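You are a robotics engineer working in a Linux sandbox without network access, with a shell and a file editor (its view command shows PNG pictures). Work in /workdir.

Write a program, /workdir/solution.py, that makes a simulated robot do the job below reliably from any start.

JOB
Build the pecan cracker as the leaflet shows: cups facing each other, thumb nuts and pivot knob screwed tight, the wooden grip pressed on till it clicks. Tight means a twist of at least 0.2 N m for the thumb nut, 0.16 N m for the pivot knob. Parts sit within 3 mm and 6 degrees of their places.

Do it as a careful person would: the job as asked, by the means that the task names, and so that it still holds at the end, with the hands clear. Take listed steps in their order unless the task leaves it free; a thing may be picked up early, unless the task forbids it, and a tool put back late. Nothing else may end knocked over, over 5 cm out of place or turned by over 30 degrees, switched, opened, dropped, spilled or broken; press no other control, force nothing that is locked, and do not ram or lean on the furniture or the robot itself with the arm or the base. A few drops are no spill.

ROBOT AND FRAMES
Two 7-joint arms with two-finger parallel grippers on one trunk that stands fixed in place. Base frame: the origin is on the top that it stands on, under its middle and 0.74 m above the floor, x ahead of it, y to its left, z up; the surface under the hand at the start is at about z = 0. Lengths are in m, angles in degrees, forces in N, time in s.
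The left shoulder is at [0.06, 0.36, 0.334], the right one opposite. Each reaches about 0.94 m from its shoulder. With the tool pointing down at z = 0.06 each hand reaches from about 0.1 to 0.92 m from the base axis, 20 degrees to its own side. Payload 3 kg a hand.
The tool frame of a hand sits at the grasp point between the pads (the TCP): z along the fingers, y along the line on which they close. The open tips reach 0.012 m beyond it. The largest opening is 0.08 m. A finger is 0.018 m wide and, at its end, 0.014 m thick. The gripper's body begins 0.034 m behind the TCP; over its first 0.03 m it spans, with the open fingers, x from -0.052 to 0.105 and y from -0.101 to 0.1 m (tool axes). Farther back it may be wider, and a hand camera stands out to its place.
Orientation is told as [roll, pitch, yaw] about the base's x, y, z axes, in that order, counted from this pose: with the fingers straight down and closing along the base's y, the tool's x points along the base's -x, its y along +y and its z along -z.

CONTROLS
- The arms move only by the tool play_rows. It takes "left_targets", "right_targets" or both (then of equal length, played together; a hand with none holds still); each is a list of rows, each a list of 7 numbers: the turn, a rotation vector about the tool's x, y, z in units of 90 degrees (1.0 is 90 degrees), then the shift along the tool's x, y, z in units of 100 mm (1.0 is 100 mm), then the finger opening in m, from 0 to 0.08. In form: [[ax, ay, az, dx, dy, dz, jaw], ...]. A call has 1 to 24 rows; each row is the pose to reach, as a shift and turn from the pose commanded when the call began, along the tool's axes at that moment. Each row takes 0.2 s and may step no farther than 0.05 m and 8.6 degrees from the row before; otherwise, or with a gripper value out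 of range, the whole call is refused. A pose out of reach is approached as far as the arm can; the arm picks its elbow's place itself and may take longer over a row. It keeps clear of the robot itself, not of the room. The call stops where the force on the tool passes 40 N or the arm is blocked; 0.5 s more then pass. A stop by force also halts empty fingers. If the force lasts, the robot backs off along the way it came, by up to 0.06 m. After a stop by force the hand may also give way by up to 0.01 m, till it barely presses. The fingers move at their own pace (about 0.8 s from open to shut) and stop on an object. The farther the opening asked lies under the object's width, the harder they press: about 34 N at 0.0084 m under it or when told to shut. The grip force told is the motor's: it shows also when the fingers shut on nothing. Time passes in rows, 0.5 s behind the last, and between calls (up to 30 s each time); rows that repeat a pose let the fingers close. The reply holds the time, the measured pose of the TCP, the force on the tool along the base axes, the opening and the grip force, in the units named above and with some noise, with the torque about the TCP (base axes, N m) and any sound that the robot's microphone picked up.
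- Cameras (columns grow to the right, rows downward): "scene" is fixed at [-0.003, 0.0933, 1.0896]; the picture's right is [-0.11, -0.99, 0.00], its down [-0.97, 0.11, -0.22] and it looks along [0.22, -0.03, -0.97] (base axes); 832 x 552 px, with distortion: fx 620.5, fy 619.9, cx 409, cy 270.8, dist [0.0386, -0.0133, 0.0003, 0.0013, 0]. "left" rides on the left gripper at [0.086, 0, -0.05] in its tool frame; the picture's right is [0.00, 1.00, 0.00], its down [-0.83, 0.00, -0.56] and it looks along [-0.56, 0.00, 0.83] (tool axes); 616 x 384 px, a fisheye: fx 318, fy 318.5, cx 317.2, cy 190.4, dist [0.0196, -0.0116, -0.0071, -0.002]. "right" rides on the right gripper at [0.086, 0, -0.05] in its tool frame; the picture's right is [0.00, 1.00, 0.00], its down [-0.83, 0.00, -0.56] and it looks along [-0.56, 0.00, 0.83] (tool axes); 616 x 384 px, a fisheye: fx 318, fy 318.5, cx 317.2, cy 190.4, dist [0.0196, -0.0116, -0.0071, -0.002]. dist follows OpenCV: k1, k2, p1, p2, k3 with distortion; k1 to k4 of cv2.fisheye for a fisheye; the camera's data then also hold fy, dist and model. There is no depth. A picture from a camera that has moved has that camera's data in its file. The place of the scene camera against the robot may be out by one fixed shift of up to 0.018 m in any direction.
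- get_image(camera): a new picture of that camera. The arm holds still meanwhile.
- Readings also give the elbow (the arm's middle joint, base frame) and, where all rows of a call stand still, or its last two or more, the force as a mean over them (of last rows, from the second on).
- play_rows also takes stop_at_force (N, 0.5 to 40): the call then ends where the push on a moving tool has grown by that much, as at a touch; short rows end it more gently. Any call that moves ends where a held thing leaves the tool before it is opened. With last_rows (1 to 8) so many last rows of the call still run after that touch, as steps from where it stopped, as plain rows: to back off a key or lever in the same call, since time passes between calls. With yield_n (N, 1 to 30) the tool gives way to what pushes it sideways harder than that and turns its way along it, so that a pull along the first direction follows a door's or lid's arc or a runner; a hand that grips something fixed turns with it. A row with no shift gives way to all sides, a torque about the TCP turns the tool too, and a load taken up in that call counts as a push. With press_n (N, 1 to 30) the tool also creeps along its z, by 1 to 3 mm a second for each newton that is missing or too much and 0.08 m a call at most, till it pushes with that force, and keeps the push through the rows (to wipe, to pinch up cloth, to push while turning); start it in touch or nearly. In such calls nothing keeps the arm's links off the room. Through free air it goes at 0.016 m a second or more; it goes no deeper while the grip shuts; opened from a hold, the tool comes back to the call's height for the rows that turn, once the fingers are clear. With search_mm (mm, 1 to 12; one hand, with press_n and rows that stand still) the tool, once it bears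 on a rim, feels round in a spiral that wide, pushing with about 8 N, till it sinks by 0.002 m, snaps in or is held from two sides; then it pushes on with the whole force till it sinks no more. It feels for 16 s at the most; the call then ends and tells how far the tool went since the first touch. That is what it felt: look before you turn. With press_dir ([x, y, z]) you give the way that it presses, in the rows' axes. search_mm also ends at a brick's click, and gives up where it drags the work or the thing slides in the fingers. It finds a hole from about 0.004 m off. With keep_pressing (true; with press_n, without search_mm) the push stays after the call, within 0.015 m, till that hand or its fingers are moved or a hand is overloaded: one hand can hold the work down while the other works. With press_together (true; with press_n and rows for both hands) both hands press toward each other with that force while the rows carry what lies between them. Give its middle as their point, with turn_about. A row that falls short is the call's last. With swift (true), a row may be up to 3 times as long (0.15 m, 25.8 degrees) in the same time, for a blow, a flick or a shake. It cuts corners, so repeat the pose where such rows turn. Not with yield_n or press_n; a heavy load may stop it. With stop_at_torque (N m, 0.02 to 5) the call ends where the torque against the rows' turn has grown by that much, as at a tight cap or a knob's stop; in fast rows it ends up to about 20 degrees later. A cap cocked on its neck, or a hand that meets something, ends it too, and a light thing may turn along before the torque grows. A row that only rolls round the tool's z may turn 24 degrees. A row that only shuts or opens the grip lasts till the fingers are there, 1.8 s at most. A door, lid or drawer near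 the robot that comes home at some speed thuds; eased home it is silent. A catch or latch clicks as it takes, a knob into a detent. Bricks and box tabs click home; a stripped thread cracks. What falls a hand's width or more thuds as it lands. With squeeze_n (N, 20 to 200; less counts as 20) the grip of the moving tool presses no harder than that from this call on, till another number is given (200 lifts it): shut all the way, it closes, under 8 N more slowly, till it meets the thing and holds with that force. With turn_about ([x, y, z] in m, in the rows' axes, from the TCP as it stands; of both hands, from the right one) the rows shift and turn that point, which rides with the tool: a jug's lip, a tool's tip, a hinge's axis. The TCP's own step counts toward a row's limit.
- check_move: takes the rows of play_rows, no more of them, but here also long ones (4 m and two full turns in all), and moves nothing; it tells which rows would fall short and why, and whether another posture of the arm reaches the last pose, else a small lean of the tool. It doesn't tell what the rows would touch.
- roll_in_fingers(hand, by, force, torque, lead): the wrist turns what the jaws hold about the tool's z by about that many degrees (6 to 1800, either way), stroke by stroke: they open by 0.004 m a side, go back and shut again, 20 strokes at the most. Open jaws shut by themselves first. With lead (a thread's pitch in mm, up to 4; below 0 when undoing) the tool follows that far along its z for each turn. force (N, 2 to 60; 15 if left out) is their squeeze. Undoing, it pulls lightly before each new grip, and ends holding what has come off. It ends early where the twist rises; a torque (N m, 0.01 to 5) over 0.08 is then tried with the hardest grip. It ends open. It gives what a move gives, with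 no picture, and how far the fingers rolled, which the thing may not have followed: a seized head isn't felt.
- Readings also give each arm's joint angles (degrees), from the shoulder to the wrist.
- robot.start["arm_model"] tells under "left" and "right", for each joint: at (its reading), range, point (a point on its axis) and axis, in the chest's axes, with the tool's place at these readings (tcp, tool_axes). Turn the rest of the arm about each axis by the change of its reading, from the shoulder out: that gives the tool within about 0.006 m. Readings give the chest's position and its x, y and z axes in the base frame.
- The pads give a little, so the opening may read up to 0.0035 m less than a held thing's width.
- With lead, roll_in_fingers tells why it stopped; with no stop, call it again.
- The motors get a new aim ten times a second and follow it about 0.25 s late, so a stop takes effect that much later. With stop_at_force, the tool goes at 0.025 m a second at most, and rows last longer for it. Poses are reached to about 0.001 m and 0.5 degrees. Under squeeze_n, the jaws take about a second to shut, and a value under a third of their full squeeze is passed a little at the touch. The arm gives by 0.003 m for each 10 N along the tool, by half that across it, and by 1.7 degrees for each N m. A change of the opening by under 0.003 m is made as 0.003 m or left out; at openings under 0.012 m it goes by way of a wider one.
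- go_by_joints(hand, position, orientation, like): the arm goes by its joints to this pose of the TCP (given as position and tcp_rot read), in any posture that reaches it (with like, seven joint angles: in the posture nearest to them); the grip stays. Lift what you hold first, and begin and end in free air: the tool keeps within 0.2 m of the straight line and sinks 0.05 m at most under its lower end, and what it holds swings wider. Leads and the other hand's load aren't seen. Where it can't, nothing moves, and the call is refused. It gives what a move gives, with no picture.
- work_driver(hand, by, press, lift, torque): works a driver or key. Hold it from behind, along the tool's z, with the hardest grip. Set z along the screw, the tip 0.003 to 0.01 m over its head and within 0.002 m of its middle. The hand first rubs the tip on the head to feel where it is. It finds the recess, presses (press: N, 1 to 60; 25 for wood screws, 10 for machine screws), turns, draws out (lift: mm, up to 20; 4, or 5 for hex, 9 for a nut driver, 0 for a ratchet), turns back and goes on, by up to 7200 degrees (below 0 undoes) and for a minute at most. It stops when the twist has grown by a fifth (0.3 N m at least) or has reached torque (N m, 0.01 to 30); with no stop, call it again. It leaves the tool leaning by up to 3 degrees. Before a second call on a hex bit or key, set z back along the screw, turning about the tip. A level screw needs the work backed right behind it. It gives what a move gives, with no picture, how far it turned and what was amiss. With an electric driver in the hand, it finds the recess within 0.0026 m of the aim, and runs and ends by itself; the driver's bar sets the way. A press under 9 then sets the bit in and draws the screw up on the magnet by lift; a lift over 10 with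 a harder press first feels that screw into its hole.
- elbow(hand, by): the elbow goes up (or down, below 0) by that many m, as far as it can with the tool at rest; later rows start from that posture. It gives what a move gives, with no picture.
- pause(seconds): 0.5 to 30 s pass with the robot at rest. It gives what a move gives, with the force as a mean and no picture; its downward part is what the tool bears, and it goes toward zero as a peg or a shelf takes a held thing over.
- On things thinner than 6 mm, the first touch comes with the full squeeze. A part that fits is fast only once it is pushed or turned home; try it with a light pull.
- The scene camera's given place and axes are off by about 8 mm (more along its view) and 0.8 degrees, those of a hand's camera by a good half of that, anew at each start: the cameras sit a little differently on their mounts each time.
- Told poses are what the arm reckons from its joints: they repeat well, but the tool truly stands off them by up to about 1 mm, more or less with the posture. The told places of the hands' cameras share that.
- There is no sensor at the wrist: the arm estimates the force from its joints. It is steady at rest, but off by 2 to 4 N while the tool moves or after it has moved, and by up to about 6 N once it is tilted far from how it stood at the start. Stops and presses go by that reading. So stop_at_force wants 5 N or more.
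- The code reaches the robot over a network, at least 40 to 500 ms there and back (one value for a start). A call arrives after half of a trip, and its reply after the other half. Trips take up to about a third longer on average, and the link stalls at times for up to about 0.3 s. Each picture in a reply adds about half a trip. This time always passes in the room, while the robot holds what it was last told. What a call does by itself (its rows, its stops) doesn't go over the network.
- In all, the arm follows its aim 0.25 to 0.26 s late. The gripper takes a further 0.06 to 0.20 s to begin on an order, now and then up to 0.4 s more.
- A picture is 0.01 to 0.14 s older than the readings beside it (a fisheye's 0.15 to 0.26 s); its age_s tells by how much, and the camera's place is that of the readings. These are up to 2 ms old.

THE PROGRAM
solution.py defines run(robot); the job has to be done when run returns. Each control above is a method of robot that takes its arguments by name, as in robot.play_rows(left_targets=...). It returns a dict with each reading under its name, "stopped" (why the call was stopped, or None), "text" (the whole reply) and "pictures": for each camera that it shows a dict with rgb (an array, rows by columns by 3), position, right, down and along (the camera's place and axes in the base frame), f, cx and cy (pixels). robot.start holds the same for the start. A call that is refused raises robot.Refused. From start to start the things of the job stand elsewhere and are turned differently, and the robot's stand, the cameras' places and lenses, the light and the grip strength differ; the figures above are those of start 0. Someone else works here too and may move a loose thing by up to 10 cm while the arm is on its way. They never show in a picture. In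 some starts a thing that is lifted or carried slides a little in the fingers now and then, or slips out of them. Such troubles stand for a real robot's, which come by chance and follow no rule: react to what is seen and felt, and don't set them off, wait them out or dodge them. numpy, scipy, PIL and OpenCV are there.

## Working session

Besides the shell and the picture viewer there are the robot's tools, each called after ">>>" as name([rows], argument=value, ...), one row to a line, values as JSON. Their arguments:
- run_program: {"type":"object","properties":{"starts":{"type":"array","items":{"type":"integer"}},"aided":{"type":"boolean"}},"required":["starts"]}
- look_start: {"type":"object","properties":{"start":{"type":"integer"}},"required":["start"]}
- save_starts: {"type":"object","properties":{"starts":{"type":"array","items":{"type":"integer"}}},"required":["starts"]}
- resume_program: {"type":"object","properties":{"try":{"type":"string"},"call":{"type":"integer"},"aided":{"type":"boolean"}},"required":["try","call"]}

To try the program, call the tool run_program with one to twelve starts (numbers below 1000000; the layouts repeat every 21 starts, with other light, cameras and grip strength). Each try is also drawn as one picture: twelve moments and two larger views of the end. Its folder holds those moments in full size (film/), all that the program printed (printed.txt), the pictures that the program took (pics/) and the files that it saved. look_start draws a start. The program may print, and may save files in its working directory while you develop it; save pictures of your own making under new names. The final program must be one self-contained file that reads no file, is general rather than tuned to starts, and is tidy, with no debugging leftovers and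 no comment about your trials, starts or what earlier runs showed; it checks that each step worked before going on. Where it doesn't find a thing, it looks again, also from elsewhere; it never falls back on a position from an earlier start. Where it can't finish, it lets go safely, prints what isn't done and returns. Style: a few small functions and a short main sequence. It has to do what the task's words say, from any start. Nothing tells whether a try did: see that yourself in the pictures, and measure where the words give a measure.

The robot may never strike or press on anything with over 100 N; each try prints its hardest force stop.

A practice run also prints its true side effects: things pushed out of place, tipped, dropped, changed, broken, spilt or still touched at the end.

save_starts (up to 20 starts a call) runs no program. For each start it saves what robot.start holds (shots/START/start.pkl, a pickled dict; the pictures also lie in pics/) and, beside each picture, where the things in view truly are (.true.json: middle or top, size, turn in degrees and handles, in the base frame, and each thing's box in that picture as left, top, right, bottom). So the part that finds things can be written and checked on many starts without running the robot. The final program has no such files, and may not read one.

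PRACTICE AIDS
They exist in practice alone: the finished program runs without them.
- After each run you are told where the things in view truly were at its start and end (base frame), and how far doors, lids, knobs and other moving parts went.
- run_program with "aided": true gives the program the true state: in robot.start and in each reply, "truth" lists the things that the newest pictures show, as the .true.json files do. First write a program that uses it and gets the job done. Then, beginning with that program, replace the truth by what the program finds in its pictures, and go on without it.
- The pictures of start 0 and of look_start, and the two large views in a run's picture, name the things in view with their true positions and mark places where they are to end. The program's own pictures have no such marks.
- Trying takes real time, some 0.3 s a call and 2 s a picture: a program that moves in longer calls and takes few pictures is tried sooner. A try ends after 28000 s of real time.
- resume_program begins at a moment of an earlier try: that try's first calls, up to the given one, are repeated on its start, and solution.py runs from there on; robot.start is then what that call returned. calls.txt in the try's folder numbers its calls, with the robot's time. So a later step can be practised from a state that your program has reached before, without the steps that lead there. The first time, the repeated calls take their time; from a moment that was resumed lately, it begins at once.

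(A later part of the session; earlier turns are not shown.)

```bash
cd /workdir && cat src/e_room.py src/f_find.py
```

```text
# ---------------------------------------------------------------- getting about

@dataclass
class Way:
    """A tool pose with an opening (mm), and the posture q from which an arm goes straight down to it."""
    arm: Arm
    goal: np.ndarray
    opening: float = 80
    cost: float = 0
    hold: object = None
    q: np.ndarray = None

    def likeness(self, other):
        off = inv(self.goal) @ other.goal
        return (self.arm is other.arm) * np.exp(-norm(off[:3, 3]) / 0.03 - angle(off) / 35)


def cheapest(ways):
    return sorted(ways, key=lambda way: way.cost)


def price(ways):
    return min([50] + [way.cost for way in ways])


def is_clear(arm, a, b, obstacles):
    """Whether the arm can swing from posture a to b, with room that grows away from both."""
    q = np.linspace(a, b, 3 + int(abs(b - a).max() / 4))
    points = arm.tools(q)[:, :3, 3]
    straight = np.linspace(points[0], points[-1], 30)
    if cdist(points, straight).min(1).max() > 0.17 or points[:, 2].min() < points[[0, -1], 2].min() - 0.04:
        return False
    gaps = arm.gaps(q, obstacles)
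    ends = gaps[[0, -1]] - 0.2 * abs(gaps[[0, -1]]) + 0.05 * cdist(points, points[[0, -1]])
    return (gaps >= np.minimum(0.02, ends.min(1))).all()


def way_out(arm, q, obstacles):
    """Postures that lead from q, step by step, to where there is more room."""
    steps = 0.04 * unit(np.array(list(itertools.product((-1, 0, 1), (-1, 0, 1), (0, 1)))))
    trail = [q]
    for _ in range(10):
        tool = arm.tools(trail[-1][None])[0]
        near, reached = arm.solve(np.array([pose(step) @ tool for step in steps]), np.tile(trail[-1], (len(steps), 1)))
        near = near[reached & (abs(near - trail[-1]).max(1) < 30)]
        best = near[np.argsort(-arm.gaps(near, obstacles))] if len(near) else []
        trail += list(itertools.islice((b for b in best if is_clear(arm, trail[-1], b, obstacles)), 1))
        if arm.gaps(trail[-1][None], obstacles) > 0.05:
            break
    return trail


def detours(arm, a, b):
    """Lists of postures to pass between a and b: none, then higher and wider ones."""
    ends = np.array([a, b])
    yield []
    for height in (0.2, 0.33):
        tools = arm.tools(ends)
        tools[:, 2, 3] = np.maximum(tools[:, 2, 3], height)
        raised, reached = arm.solve(tools, ends)
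        first, last = np.where(reached[:, None], raised, ends)
        yield from ([first], [last], [first, last])
        for share in (0.5, 0, 1):
            hub = np.r_[(first[0] + first[2] + last[0] + last[2]) / 2, -10, 0, 135, 0, 55,
                        first[6] + share * (last[6] - first[6])]
            yield from ([hub], [first, hub], [hub, last], [first, hub, last])


def routes(arm, q, obstacles):
    """Lists of postures that lead the arm to q, the simplest first."""
    if arm.gaps(arm.q[None], obstacles) > 0:
        yield from ([arm.q, *between, q] for between in itertools.islice(detours(arm, arm.q, q), 4))
    out, back = (way_out(arm, end, obstacles) for end in (arm.q, q))
    yield from (out + between + back[::-1] for between in detours(arm, out[-1], back[-1]))


class Room:
    """The robot and what it knows of the things round it."""

    def __init__(self, robot):
        self.arms, self.stand, self.parts = [Arm(robot, side) for side in ('left', 'right')], stand(), kit()
        self.base = Thing('base', base_model(), 'green', ONE_WAY)
        self.leaflet = Thing('leaflet', leaflet_model(), 'white', ONE_WAY)
        self.skins = {thing: skin(thing.model.solids, (16 if thing is self.leaflet else 6) * MM)
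                      for thing in (self.base, self.leaflet, *self.parts)}
        self.tried, self.base_lost = [], False

    def other(self, arm):
        return self.arms[arm is self.arms[0]]

    def part(self, name):
        return next(part for part in self.parts if part.name == name)

    def seat(self, part):
        return self.base.pose @ part.seat

    def target(self, part):
        """The seat, shifted as far as the part's guide stands off its own."""
        seat = self.seat(part)
        if part.guide:
            guide = self.part(part.guide)
            seat[:2, 3] = (guide.pose @ inv(guide.seat) @ part.seat)[:2, 3]
        return seat

    def fitted(self):
        return [part for part in self.parts if part.fitted]

    def set_base(self, T):
        for part in self.fitted():
            part.pose = T @ inv(self.base.pose) @ part.pose
        self.base.pose = T

    def gap_round(self, part):
        """How many mm a part lies from the nearest other thing."""
        return min(cdist(apply(part.pose, self.skins[part]), apply(thing.pose, points)).min()
                   for thing, points in self.skins.items() if thing is not part and thing.pose is not None) / MM

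    def is_free(self, part, T):
        """Whether a part could have this pose, as far as no other thing is in its place."""
        core = apply(T, (self.skins[part] + part.model.middle) / 2)
        return all(thing.model.contains(apply(inv(thing.pose), core)).mean() < 0.7
                   for thing in self.skins if thing is not part and thing.pose is not None)

    def obstacles(self, arm, skip=None, parked=False):
        """Balls for everything that this arm has to keep off; the other arm as it stands, or parked."""
        other = self.other(arm)
        q = (other.rest if parked else other.q)[None]
        hand = as_balls(apply(other.tools(q)[0], np.outer(np.linspace(0, -0.1, 3), UP)), 0.11)
        things = [as_balls(apply(thing.pose, points), 6 * MM * (thing is self.leaflet))
                  for thing, points in self.skins.items()
                  if thing.pose is not None and thing not in (skip, arm.load, other.load)]
        return np.vstack([self.stand, other.balls(q)[0] + (0, 0, 0, 0.015), hand, *things])

    def feasible(self, wishes, rise, margin, skip=None):
        """Those of an arm's ways that are open from rise mm above, with their postures, the best first."""
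        arm = wishes[0].arm
        obstacles, free = self.obstacles(arm, skip, parked=True), []
        for way in wishes:
            boxes, gap = hand_boxes(way.opening), 100
            for height in np.linspace(0, rise, 1 + int(rise / 25)):
                if gap > margin:
                    gap = min(gap, gap_to_boxes([shift(z=height) @ way.goal], boxes, obstacles)[0] / MM)
            if gap > margin and lowest(way.goal[None], boxes) > 0.5 * MM:
                free.append(replace(way, cost=way.cost + 3 * np.exp((margin - gap) / 2)))
        if not free:
            return []
        seeds = np.array([arm.seeds(way.goal) for way in free], float)
        which = np.repeat(np.arange(len(free)), seeds.shape[1])
        goals = np.array([way.goal for way in free])[which]
        low, reached = arm.solve(goals, seeds.reshape(-1, 7))
        high, reached_high = arm.solve(shift(z=rise) @ goals, low)
        strain = np.maximum(arm.strain(low), arm.strain(high))
        best = {}
        for i in sorted(np.flatnonzero(reached & reached_high & (abs(high - low).max(1) < 30)), key=strain.__getitem__):
            way = free[which[i]]
            if which[i] not in best or way.cost + strain[i] < best[which[i]].cost - 0.2:
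                gap = arm.link_gaps(np.array([low[i], high[i]]), obstacles).min() / MM
                cost = way.cost + strain[i] + 2.5 * np.exp((12 - gap) / 10) + 5 * sum(map(way.likeness, self.tried))
                if gap > 5 and (which[i] not in best or cost < best[which[i]].cost):
                    best[which[i]] = replace(way, q=high[i], cost=cost)
        return cheapest(best.values())

    def travel(self, arm, q):
        obstacles = self.obstacles(arm)
        for route in routes(arm, q, obstacles):
            if all(is_clear(arm, a, b, obstacles) for a, b in zip(route, route[1:])):
                for posture in route:
                    if abs(posture - arm.q).max() > 0.5:
                        arm.swing(posture)
                return
        raise Trouble('there is no free way for the arm')

    def park(self, arm):
        if abs(arm.q - arm.rest).max() > 10:
            self.travel(arm, arm.rest)

    def go(self, ways):
        """Takes the first of the ways that is open, and returns it."""
        trouble = Trouble('the place is out of reach')
        for _ in range(5):
            if not ways:
                break
            way = ways[0]
            self.park(self.other(way.arm))
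            self.tried.append(way)
            try:
                self.travel(way.arm, way.q)
                return way
            except Trouble as error:
                trouble, ways = error, [other for other in ways if way.likeness(other) < 0.5]
        raise trouble

    def look_from(self, *wishes):
        """A picture from the best of the ways, given arm by arm, in a list that is empty if none is open."""
        try:
            way = self.go(cheapest([way for ways in wishes for way in self.feasible(ways, 0, 15)]))
        except Trouble:
            return []
        return [way.arm.look()]
# ---------------------------------------------------------------- finding things

LOOKOUTS = [(0.46, 0.14, 0, 34), (0.25, 0.14, -20, 34), (0.14, 0.13, -55, 45), (0.29, 0.38, 0, 42),
            (0.22, 0.56, 40, 40), (0.48, 0.45, 0, 34)]
PLATE = Thing('plate', Model([box(0, 0, 279.6, 139.7, 22, 27)], spacing=4 * MM), 'green', TWO_WAYS)


def find_base(room):
    """Finds the base and the leaflet from high above."""
    views = []
    for count, (x, y) in enumerate(((0.44, 0.15), (0.44, -0.1), (0.35, -0.3), (0.35, 0.3))):
        views += room.look_from([Way(room.arms[y < -0.2], hand_pose((x, y, 0.36), 0, 22))])
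        if count == 0 or not views:
            continue
        best = {}
        for thing in (room.base, room.leaflet):
            guesses = proposals(thing, thing.lying, views, 3)
            best[thing] = max((fit(thing, T, nearest(views, thing, T, 1), (6, 6, 5), (0, 0, 2), room.fitted())
                               for T in guesses[:1] + [guesses[0] @ turn('z', 180)] * (thing is room.base)),
                              key=lambda found: found[1])
        if min(support for _, support in best.values()) > 0.4:
            room.set_base(shift(z=-best[room.base][0][2, 3] / MM) @ best[room.base][0])
            room.leaflet.pose = shift(z=-best[room.leaflet][0][2, 3] / MM) @ best[room.leaflet][0]
            return
    raise Trouble('the base or the leaflet is not to be seen')


def base_views(room, arm):
    """Pictures of the base from four sides."""
    views = []
    for k, quarter in enumerate((-90, 0, 90, 180)):
        point = apply(room.base.pose, (0.04 * (-1) ** (k // 2), 0, 0.14))
        x, y, _ = point - arm.pivots[0]
        yaw = np.degrees(np.arctan2(y, x)) - arm.sign * quarter
        steps = (0, 0, 0), (-0.03, 0, 0.03), (0.04, 0, 0.03), (0, -0.06 * arm.sign, 0.02)
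        views += room.look_from([Way(arm, hand_pose(point + step, yaw), cost=rank) for rank, step in enumerate(steps)])
    return views


def table_views(room, arm, lookouts=LOOKOUTS, height=0.22):
    return [view for x, y, yaw, tilt in lookouts
            for view in room.look_from([Way(arm, hand_pose((x, arm.sign * y, height), arm.sign * yaw, tilt))])]


def close_views(room, point):
    """Two pictures of a point, from different sides."""
    point, views = np.r_[point[:2], np.clip(point[2] + 0.025, 0.03, 0.055)], []

    def wish(arm, yaw, tilt, distance):
        goal = hand_pose(point, yaw, tilt) @ shift(x=-25, z=-distance)
        alike = sum(max(0, 75 - angle(inv(view.tool) @ goal)) for view in views)
        return Way(arm, goal, cost=10 * norm(arm.tool[:3, 3] - point) + angle(inv(arm.tool) @ goal) / 60
                   + alike / 10 + abs(tilt) / 15 + distance / 20)

    for _ in range(2):
        views += room.look_from(*([wish(arm, yaw, *stance) for yaw in range(0, 360, 20)
                                   for stance in ((0, 80), (0, 125), (30, 110), (-20, 110), (40, 170))] for arm in room.arms))
    return views


def calibrate(room, arm, views):
    """Fits the base's pose and the camera's mount to the views; returns the support."""
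    spread = np.r_[spread_of((10, 10, 0), (0, 0, 3)), spread_of(8, 1)]
    for thing, pictures, reaches in ((PLATE, [view.stencil('green') for view in views], (30, 24, 16, 12, 8, 5, 3)),
                                     (room.base, views, (5, 4, 3, 2, 2))):
        x, support = align(thing, pictures, lambda view, x: inv(view.camera @ nudge(x[6:])) @ room.base.pose @ nudge(x),
                           spread, reaches=reaches, search=False)
        room.base.pose, arm.mount = room.base.pose @ nudge(x), arm.mount @ nudge(x[6:])
    return support


def sightings(room, part, views, guesses, mm=(2, 2, 0.3), degrees=(0, 0, 4)):
    """The guesses fitted to the views: a list of (merit, pose), the best first."""
    others, found = [room.base] + room.fitted(), []
    for guess in guesses:
        close = nearest(views, part, guess)
        T, _ = fit(part, guess, close, mm, degrees, others)
        if room.is_free(part, T):
            found.append((merit_of(part, T, close, others), T))
    return sorted(found, key=lambda item: -item[0])


def spot(room, part, views):
    """Looks for a part that lies as it should."""
    found = sightings(room, part, views, proposals(part, part.lying, views, 6))
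    part.pose = next((T for merit, T in found if merit > 0.5), None)


def spot_all(room, parts, views):
    """Finds loose parts; for those that these views miss it looks from higher up."""
    for part in parts:
        part.pose = None
    for part in parts:
        spot(room, part, views)
    missing = [part for part in parts if part.pose is None]
    if missing:
        views = views + [view for arm in room.arms for view in table_views(room, arm, height=0.3)]
        for part in missing:
            spot(room, part, views)


def survey(room):
    """Calibrates both cameras and finds what lies on the table."""
    for arm in room.arms:
        arm.move(shift(-40, 0, 70) @ arm.tool)
    find_base(room)
    views = []
    for arm in room.arms:
        for attempt in range(3):
            close, wide = base_views(room, arm), table_views(room, arm)
            if len(close) > 2 and calibrate(room, arm, close + wide) > 0.5:
                break
            arm.mount = np.eye(4)
            find_base(room)
        else:
            raise Trouble('a camera could not be calibrated')
        views += wide
    room.leaflet.pose = fit(room.leaflet, room.leaflet.pose, views, (5, 5, 0), (0, 0, 1))[0]
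    spot_all(room, room.parts, views)


def best_sighting(room, part, views, cells, guesses=()):
    """The merit and the pose of a part that may lie on any side, on the table or on the base, flat or aslant."""
    def merit(item):
        return item[0] - 0.03 * (part.lean(-item[1][2, :3]) > 5)

    guesses = list(guesses)
    for lying, height in itertools.product(part.rests(), (0, 27, 57)):
        guesses += [T for T in proposals(part, shift(z=height) @ lying, views, 3, cells)
                    if not height or (abs(apply(inv(room.base.pose) @ T, part.model.middle)) < (0.17, 0.1, 1)).all()]
    found = sightings(room, part, views, guesses, (2, 2, 1.5))
    for count in (8, 3):
        found.sort(key=merit, reverse=True)
        found += [(value - 0.07, T) for value, T in sightings(room, part, views, [T for _, T in found[:count]], (3, 3, 7), 10)]
    return max(found, key=merit, default=(0, None))


def inspect(room, part, T, views):
    """Takes a close look at where the part is thought to be, and returns whether it is there."""
    for _ in range(3):
        point = apply(T, part.model.middle)
        views = close_views(room, point) + views
        merit, T = best_sighting(room, part, views, patch(point, 0.14), [T, room.seat(part)])
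        if merit < 0.4:
            return False
        if norm(apply(T, part.model.middle) - point) < 0.03:
            break
    part.pose = T
    return True


def seek(room, part):
    """Looks for a part where it was last, and then from more and more places."""
    last, views = room.seat(part) if part.pose is None else part.pose, []
    if inspect(room, part, last, []):
        return
    places = [(arm, lookout, height) for height in (0.2, 0.3) for arm in room.arms for lookout in LOOKOUTS]
    places.sort(key=lambda p: norm((p[1][0] - 0.04, p[0].sign * p[1][1]) - last[:2, 3]) + 10 * p[2])
    for count, (arm, lookout, height) in enumerate(places, 1):
        views += table_views(room, arm, [lookout], height)
        if count in (2, 5, 12, 24) and views:
            merit, T = best_sighting(room, part, views, patch(last[:3, 3], 0.12 * count))
            if merit > 0.3 and inspect(room, part, T, views):
                return
    raise Trouble('it is nowhere to be seen')


def check_base(room, views):
    """Fits the base anew, since it may have been pushed."""
    if not views:
        raise Trouble('the base cannot be looked at')
    for mm, degrees, enough in ((1.5, 0.7, 0.4), (8, 4, 0.33)):
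        T, support = fit(room.base, room.base.pose, views, (mm, mm, 0.7), (0.05, 0.05, degrees), room.fitted())
        room.base_lost = support < enough
        if not room.base_lost:
            return room.set_base(T)
    raise Trouble('the base is not where it was')
```

```bash
cd /workdir && cat src/g_handle.py src/h_pick.py
```

```text
# ---------------------------------------------------------------- planning grasps

HOVER = 65
LEANS = {0: 2, 15: 2, 30: 2, 45: 2, -15: 2, -25: 3, 50: 2, 54: 6, 57: 10}      # tilts, and how low the tips get, mm
TILTED = np.array([hand_pose((0, 0, 0), 0, tilt) for tilt in range(-45, 80, 3)])


@dataclass
class Hold:
    """A way to take a part: the tool's pose in the part's frame, and the jaws' width on it."""
    tool: np.ndarray
    width: float
    cost: float = 0


def pinch_pose(x, y, tips, yaw, tilt):
    """The tool's pose with the lowest corners of the fingers at the height tips (all in mm)."""
    height = tips + 12 * np.cos(np.radians(tilt)) + 9 * abs(np.sin(np.radians(tilt)))
    return hand_pose(np.array([x, y, height]) * MM, yaw, tilt)


def fitting_holds(part):
    """The holds with which a part can go straight to its seat."""
    if part.lies_on_side():
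        return [Hold(inv(part.lying) @ pinch_pose(*part.pinch, yaw, tilt), part.width)
                for yaw, tilt in ((0, 45), (0, 30), (180, -20), (180, -10))]
    return [Hold(pinch_pose(*part.pinch, yaw, 0), part.width) for yaw in part.yaws]


def landings(part, hold):
    """How a part in this hold can be put down, turned as far as may be to how it should lie: (cost, down) by cost."""
    downs = -TILTED[:, 2, :3] @ hold.tool[:3, :3].T
    downs = np.where(part.lean(downs)[:, None] < 5, part.righted(downs), downs)
    heights = ((part.model.corners - hold.tool[:3, 3]) @ downs.T).max(0)
    fall = np.maximum(0, -lowest(TILTED, hand_boxes(hold.width)) - heights) / MM
    return sorted(zip(part.lean(downs) / 6 + fall / 2 + between(-TILTED[:, :3, 2], UP) / 100, downs), key=lambda item: item[0])


def rough_holds(part):
    """The holds that do for moving a part to a better place or turning it over, the surest first."""
    lying = part.model.resting(part.down())
    points = apply(lying, skin(part.model.solids, 1.5 * MM))
    middle, holds = points.mean(0) / MM, []
    heights = np.round([0, middle[2] - 10, points[:, 2].max() / MM - 12])
    leans = {(tilt, max(tips, least)) for tilt, least in LEANS.items() for tips in heights}
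    for yaw, (tilt, tips) in itertools.product(range(0, 360, 15), sorted(leans)):
        tool, ahead = pinch_pose(*middle[:2], tips, yaw, tilt), turn('z', yaw)[:3, 0]
        x, y, z = apply(inv(tool), points).T / MM
        for along in np.r_[-72:-16:8, -16:16:2 if tilt > 45 else 8, 16:73:8]:
            steps = (np.outer(along + np.r_[0, -4, 4, 0, -11, 11], ahead) + np.outer([0, 0, 0, 2.5, 0, 0], UP)) @ tool[:3, :3]
            pads, *moved = (abs(x - steps[:, :1]) < 8.5) & (abs(z - 2 - steps[:, 2:]) < 9.5)
            if pads.sum() < 20:
                continue
            width, across = np.ptp(y[pads]), (y[pads].max() + y[pads].min()) / 2
            # The jaws would squeeze out what is widest at the edge of the pads, and swing what they pinch at a point.
            losses = [width - np.ptp(y[pads & other]) if (pads & other).any() else 1 for other in moved]
            slant = max(*losses[:3], np.ptp(y[pads | moved[0] | moved[1]]) - width)
            if width < 76 and slant < 0.7:
                cost = (3 * slant + 0.2 * sum(losses[3:]) + np.hypot(along, across) / 15 + abs(tilt) / 30
                        + 60 / (np.ptp(x[pads]) * np.ptp(z[pads]) + 10) + 3 * (width < 12) + 2 * (width > 66))
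                holds.append(Hold(inv(lying) @ pose(along * MM * ahead) @ tool @ shift(y=across), width, cost))
    if part.lean(part.down()) > 20 and holds:
        turning = np.array([landings(part, hold)[0][0] for hold in holds])
        holds = [replace(hold, cost=hold.cost + extra) for hold, extra in zip(holds, turning - turning.min())]
    return sorted(holds, key=lambda hold: hold.cost)


def dragging_holds(part):
    """The poses with the shut fingers just over the part."""
    lying = part.model.resting(part.down())
    points, holds = apply(lying, skin(part.model.solids, 1.5 * MM)) / MM, []
    low, high = points[:, :2].min(0), points[:, :2].max(0)
    for share in [(0, 0)] if part.turns is ANY_WAY else itertools.product((-1, 0, 1), repeat=2):
        point = (low + high) / 2 + ((high - low) / 2 - 6) * share
        distances = norm(points[:, :2] - point, axis=1)
        for yaw, tilt in itertools.product(range(0, 360, 15), (0, -20, 25, 45) if distances.min() < 2 else ()):
            back = 12 * np.sin(np.radians(tilt)) - 9 * np.sign(tilt) * np.cos(np.radians(tilt))
            tool = pinch_pose(*point + back * turn('z', yaw)[:2, 0], points[distances < 16, 2].max() + 5, yaw, tilt)
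            holds.append(Hold(inv(lying) @ tool, 0, abs(tilt) / 45 + norm(share)))
    return holds


def pick_ways(room, arm, part, holds):
    slacks = ((18, 0), (9, 1), (6, 3))[:3 if len(holds) < 10 else 2] if holds[0].width else ((0, 0),)
    return room.feasible([Way(arm, part.pose @ hold.tool, min(hold.width + slack, 80), hold.cost + cost, hold)
                          for hold in holds for slack, cost in slacks], HOVER, 1.3)


def screwing_pose(room, part, yaw):
    return hand_pose(apply(room.seat(part), (0, 0, 0.015)), yaw)


def open_yaws(room, arm, part):
    """For every fifth degree of yaw, whether the open hand has room round the part's seat."""
    tools = [screwing_pose(room, part, yaw) for yaw in range(0, 360, 5)]
    return gap_to_boxes(tools, hand_boxes(part.width + 16), room.obstacles(arm, part, parked=True)) > MM


def free_turn(arm, yaws, tool, q, sense=1):
    """How many degrees the hand can roll within the open yaws and well within its last joint's range."""
    ends = (arm.limits[:, 6] - q[6]) * sense * np.sign(arm.axes[6] @ arm.home[:3, 2])
    turns = np.arange(5, ends.max() - 12, 5)
    free = yaws[np.rint((heading(tool @ DOWN) - sense * turns) / 5).astype(int) % 72]
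    return 5 * max(0, int(np.cumprod(free).sum()) - 1)


def seat_ways(room, arm, part, hold, margin=1):
    ways = room.feasible([Way(arm, room.seat(part) @ other @ hold.tool, hold.width + 7, 0, other)
                          for other in part.turns], part.entry + 30, margin, skip=part)
    if part.pitch and ways:
        yaws = open_yaws(room, arm, part)
        for way in ways:
            way.cost += 200 / (20 + free_turn(arm, yaws, way.goal, way.q))
    return cheapest(ways)


def seating_holds(room, part):
    """For each arm, the holds with which it can fit the part, at the cost of doing so."""
    holds = {arm: [] for arm in room.arms}
    for arm, hold in itertools.product(room.arms, fitting_holds(part)):
        for seat in seat_ways(room, arm, part, hold)[:1]:
            holds[arm] += [Hold(other @ hold.tool, hold.width, seat.cost)
                           for other in (ONE_WAY if part.lies_on_side() else part.turns)]
    return holds


def direct_ways(room, part, holds):
    """The ways to take the part by one of the seating holds, the best first."""
    return cheapest([way for arm in room.arms if holds[arm] for way in pick_ways(room, arm, part, holds[arm])])


def regrip_ways(room, part):
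    """The ways to take hold of a part that stands on the base."""
    holds = ([Hold(pinch_pose(0, 0, 16, 0, 0), part.width)] if part.clicks else fitting_holds(part))
    holds = [Hold(other @ hold.tool, hold.width) for hold in holds for other in part.turns]
    return direct_ways(room, part, dict.fromkeys(room.arms, holds))


def rough_ways(room, part):
    holds, found = rough_holds(part), []
    for k in range(0, len(holds), 30):
        found += direct_ways(room, part, dict.fromkeys(room.arms, holds[k:k + 30]))
        if sum(way.cost < holds[k].cost + 3 for way in found) > 3:
            break
    return cheapest(found)
# ---------------------------------------------------------------- handling parts

TOUCH = 8       # N
EASY = 3.5      # the cost of a way that needs no better one


def refind(room, part, views, mm, degrees):
    """Fits a part that stands where it was last seen, or nearly."""
    others = [room.base] + room.fitted()
    T, _ = fit(part, part.pose, views, (mm, mm, 0.5), (0, 0, degrees), others)
    if support_of(part, T, views[-1:], others) < 0.35:
        raise Trouble('it is not where it was')
    part.pose = T


def approach(room, part, ways):
    """Brings a hand to the part by the first way that is open; returns that way and a view from over the part."""
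    way = room.go(ways)
    way.arm.jaws(way.opening)
    view = way.arm.look()
    refind(room, part, [view], 4, 5)
    for height in (HOVER - 8, 0):
        way.arm.move(shift(z=height) @ part.pose @ way.hold.tool, step=4, stop_at_force=TOUCH)
    return way, view


def pick(room, part, ways):
    """Takes the part, and returns the arm that has it."""
    way, view = approach(room, part, ways)
    arm, hold = way.arm, way.hold
    refind(room, part, [view, arm.look()], 1.5, 1.5)
    arm.move(part.pose @ hold.tool, 0.7, stop_at_force=TOUCH)
    arm.jaws(0)
    if not -4.5 < arm.width - hold.width < 3:
        raise Trouble('the fingers did not close on it')
    held = inv(arm.tool) @ part.pose
    arm.load, arm.held = part, shift(y=-apply(held, hold.tool[:3, 3])[1] / MM) @ held
    arm.held = inv(arm.tool) @ fit(part, arm.tool @ arm.held, [arm.look()], (0.3, 0.5, 0.2), (0.2, 0.2, 1),
                                   frame=arm.tool)[0]
    return arm


def lift(arm, mm):
    if not arm.slide(shift(z=mm) @ arm.tool):
        raise Trouble('it is stuck')


def check_hold(arm, view):
    """Finds how the load sits in the fingers, in which it may have slid or turned; returns the support."""
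    expected, best = arm.tool @ arm.held, -1
    for mm, degrees, gain in ((0.2, 0.2, 0), (3, 0.3, 0.08), (3, 5, 0.07), (6, 15, 0.1)):
        T, support = fit(arm.load, expected, [view], (mm, min(mm, 0.4), mm), (0.3, degrees, min(degrees, 0.7)),
                         frame=arm.tool @ shift(z=5))
        if support > best + gain:
            arm.held, best = inv(arm.tool) @ T if support > 0.35 else arm.held, support
    return best


def let_go(arm, rise, slack=7):
    part, arm.load = arm.load, None
    if part:
        part.pose = arm.tool @ arm.held
    if arm.opening == 0:
        arm.jaws(arm.width + slack + 1)
    arm.move(shift(z=rise) @ arm.tool, step=8)


def spare_places(room, part):
    """Points of the table, well apart, that are free, easy to reach and not far from the part; the best first."""
    points = np.array([(x, y, 0) for x in np.arange(0.16, 0.6, 0.02) for y in np.arange(-0.48, 0.49, 0.02)])
    taken = np.vstack([room.stand[room.stand[:, 2] < 0.15, :3]]
                      + [apply(thing.pose, skin) for thing, skin in room.skins.items()
                         if thing is not part and thing.pose is not None])
    gaps = cdist(points[:, :2], taken[:, :2]).min(1) - norm(part.model.points - part.model.middle, axis=1).max()
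    shoulders = cdist(points[:, :2], [arm.pivots[0, :2] for arm in room.arms]).min(1)
    cost = 0.5 * norm(points - part.middle(), axis=1) + 6 * np.maximum(0.06 - gaps, 0) + 3 * np.maximum(0.34 - shoulders, 0)
    due = next(other for other in room.parts if other is part or not other.fitted)
    if due is not part and due.pose is not None:
        cost += 5 * np.maximum(0.25 - norm(points - due.middle(), axis=1), 0)
    for _ in range(16):
        point = points[cost.argmin()]
        cost[norm(points - point, axis=1) < 0.07] = np.inf
        yield point


def spare_ways(room, arm, down):
    """Ways to put the load down, with this direction of its own downward, where it can be taken better."""
    part, was, found = arm.load, arm.load.pose, []
    holds, lying = seating_holds(room, part), part.model.resting(down)
    tool = lying @ inv(arm.held)
    rise = shift(z=max(0, 0.7 - lowest(tool[None], hand_boxes(arm.width + 10))[0] / MM))
    lying = turn('z', heading(arm.tool @ inv(tool))) @ lying
    for rank, point in enumerate(list(spare_places(room, part))):
        poses = {yaw: pose(point) @ turn('z', yaw) @ lying for yaw in range(-180, 180, 30)}
        spots = [Way(arm, rise @ T @ inv(arm.held), arm.width + 10, rank / 8 + abs(yaw) / 360, T) for yaw, T in poses.items()]
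        for way in room.feasible(spots, HOVER, 8)[:2 if part.turns is ANY_WAY and abs(down[2]) > 0.9 else 8]:
            part.pose = way.hold
            if room.gap_round(part) > 8:
                onward = price(direct_ways(room, part, holds)) if part.lean(down) < 1 else 0
                found.append(replace(way, cost=way.cost + onward))
        if sum(way.cost < EASY + rank / 2 for way in found) > 2:
            break
    part.pose = was
    return cheapest(found)


def set_aside(room, arm):
    """Puts the load down on a free place."""
    options = (spare_ways(room, arm, down) for _, down in landings(arm.load, Hold(inv(arm.held), arm.width))[:15:3])
    part, way = arm.load, room.go(next(filter(None, options), []))
    check_hold(arm, arm.look())
    goal = way.hold @ inv(arm.held)
    if lowest(goal[None], hand_boxes(arm.width + 10)) < 0.5 * MM or angle(inv(goal) @ way.goal) > 8:
        goal = way.goal
    if arm.slide(shift(z=30) @ goal, 4, stop_at_force=TOUCH):
        arm.slide(shift(z=-2) @ goal, 2, stop_at_force=TOUCH)
    let_go(arm, HOVER, 10)
    part.pose = way.hold


def drag(room, part, ways):
    """Draws a part that cannot be gripped into the open, under the tips of the shut fingers."""
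    way = approach(room, part, ways)[0]
    arm, ends = way.arm, []
    obstacles, points = room.obstacles(arm, part), apply(part.pose, room.skins[part])
    for step in (turn('z', a)[:3, 0] * 0.08 for a in range(0, 360, 15)):
        gaps = [(cdist(points + share * step, obstacles[:, :3]) - obstacles[:, 3]).min() for share in (0.25, 0.5, 1)]
        cost = 40 * norm(part.middle() + step - room.base.middle()) - 100 * np.minimum(gaps, 0.03).sum()
        ends.append(Way(arm, pose(step) @ arm.tool, 0, cost, pose(step)))
    for end in room.feasible(ends, 30, 1.5, part)[:1]:
        down = dict(press_n=4, press_dir=(-arm.tool[2, :3]).tolist())
        arm.play(arm.rows(arm.tool, 1) * 8, **down)
        arm.slide(end.hold @ arm.tool, 5, **down)
        part.pose = end.hold @ part.pose
    let_go(arm, 30)
    seek(room, part)


def relocate(room, part, ways):
    toppled = part.lean(part.down()) > 3
    arm = pick(room, part, ways)
    lift(arm, HOVER)
    set_aside(room, arm)
    if toppled:
        seek(room, part)


def blocker(room, part, cost):
    """A loose part without which this one could be taken for less than the cost."""
    loose = [other for other in room.parts if other is not part and other.pose is not None and not other.fitted
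             and norm(other.middle() - part.middle()) < 0.2]
    poses, found = [other.pose for other in loose], None
    for other in sorted(loose, key=lambda other: norm(other.middle() - part.middle()))[:4]:
        other.pose = None
        if price(rough_ways(room, part)) < cost:
            found = other
            break
    for other, T in zip(loose, poses):
        other.pose = T
    return found


def fetch(room, part):
    """Takes the part so that it can be fitted; if need be, it is first turned over or brought to a better place."""
    holds = seating_holds(room, part)
    for hop in range(5):
        direct = direct_ways(room, part, holds)
        if price(direct) < EASY + 1 + 3 * hop:
            break
        rough, drags, other = rough_ways(room, part), [], None
        if min(price(rough), price(direct) - 2) > 2 * EASY:
            other = blocker(room, part, min(price(rough) - EASY, 4 * EASY))
            if apply(part.pose, part.model.corners)[:, 2].min() < 3 * MM:
                drags = direct_ways(room, part, dict.fromkeys(room.arms, dragging_holds(part)))
        if other and price(aside := rough_ways(room, other)) < min(price(rough), 4 * EASY):
            relocate(room, other, aside)
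        elif price(drags) + 2 * EASY < min(price(direct), price(rough) + EASY - 1):
            drag(room, part, drags)
        elif price(rough) + EASY - 1 < price(direct):
            relocate(room, part, rough)
        else:
            break
    arm = pick(room, part, direct_ways(room, part, holds))
    lift(arm, HOVER)
    return arm
```

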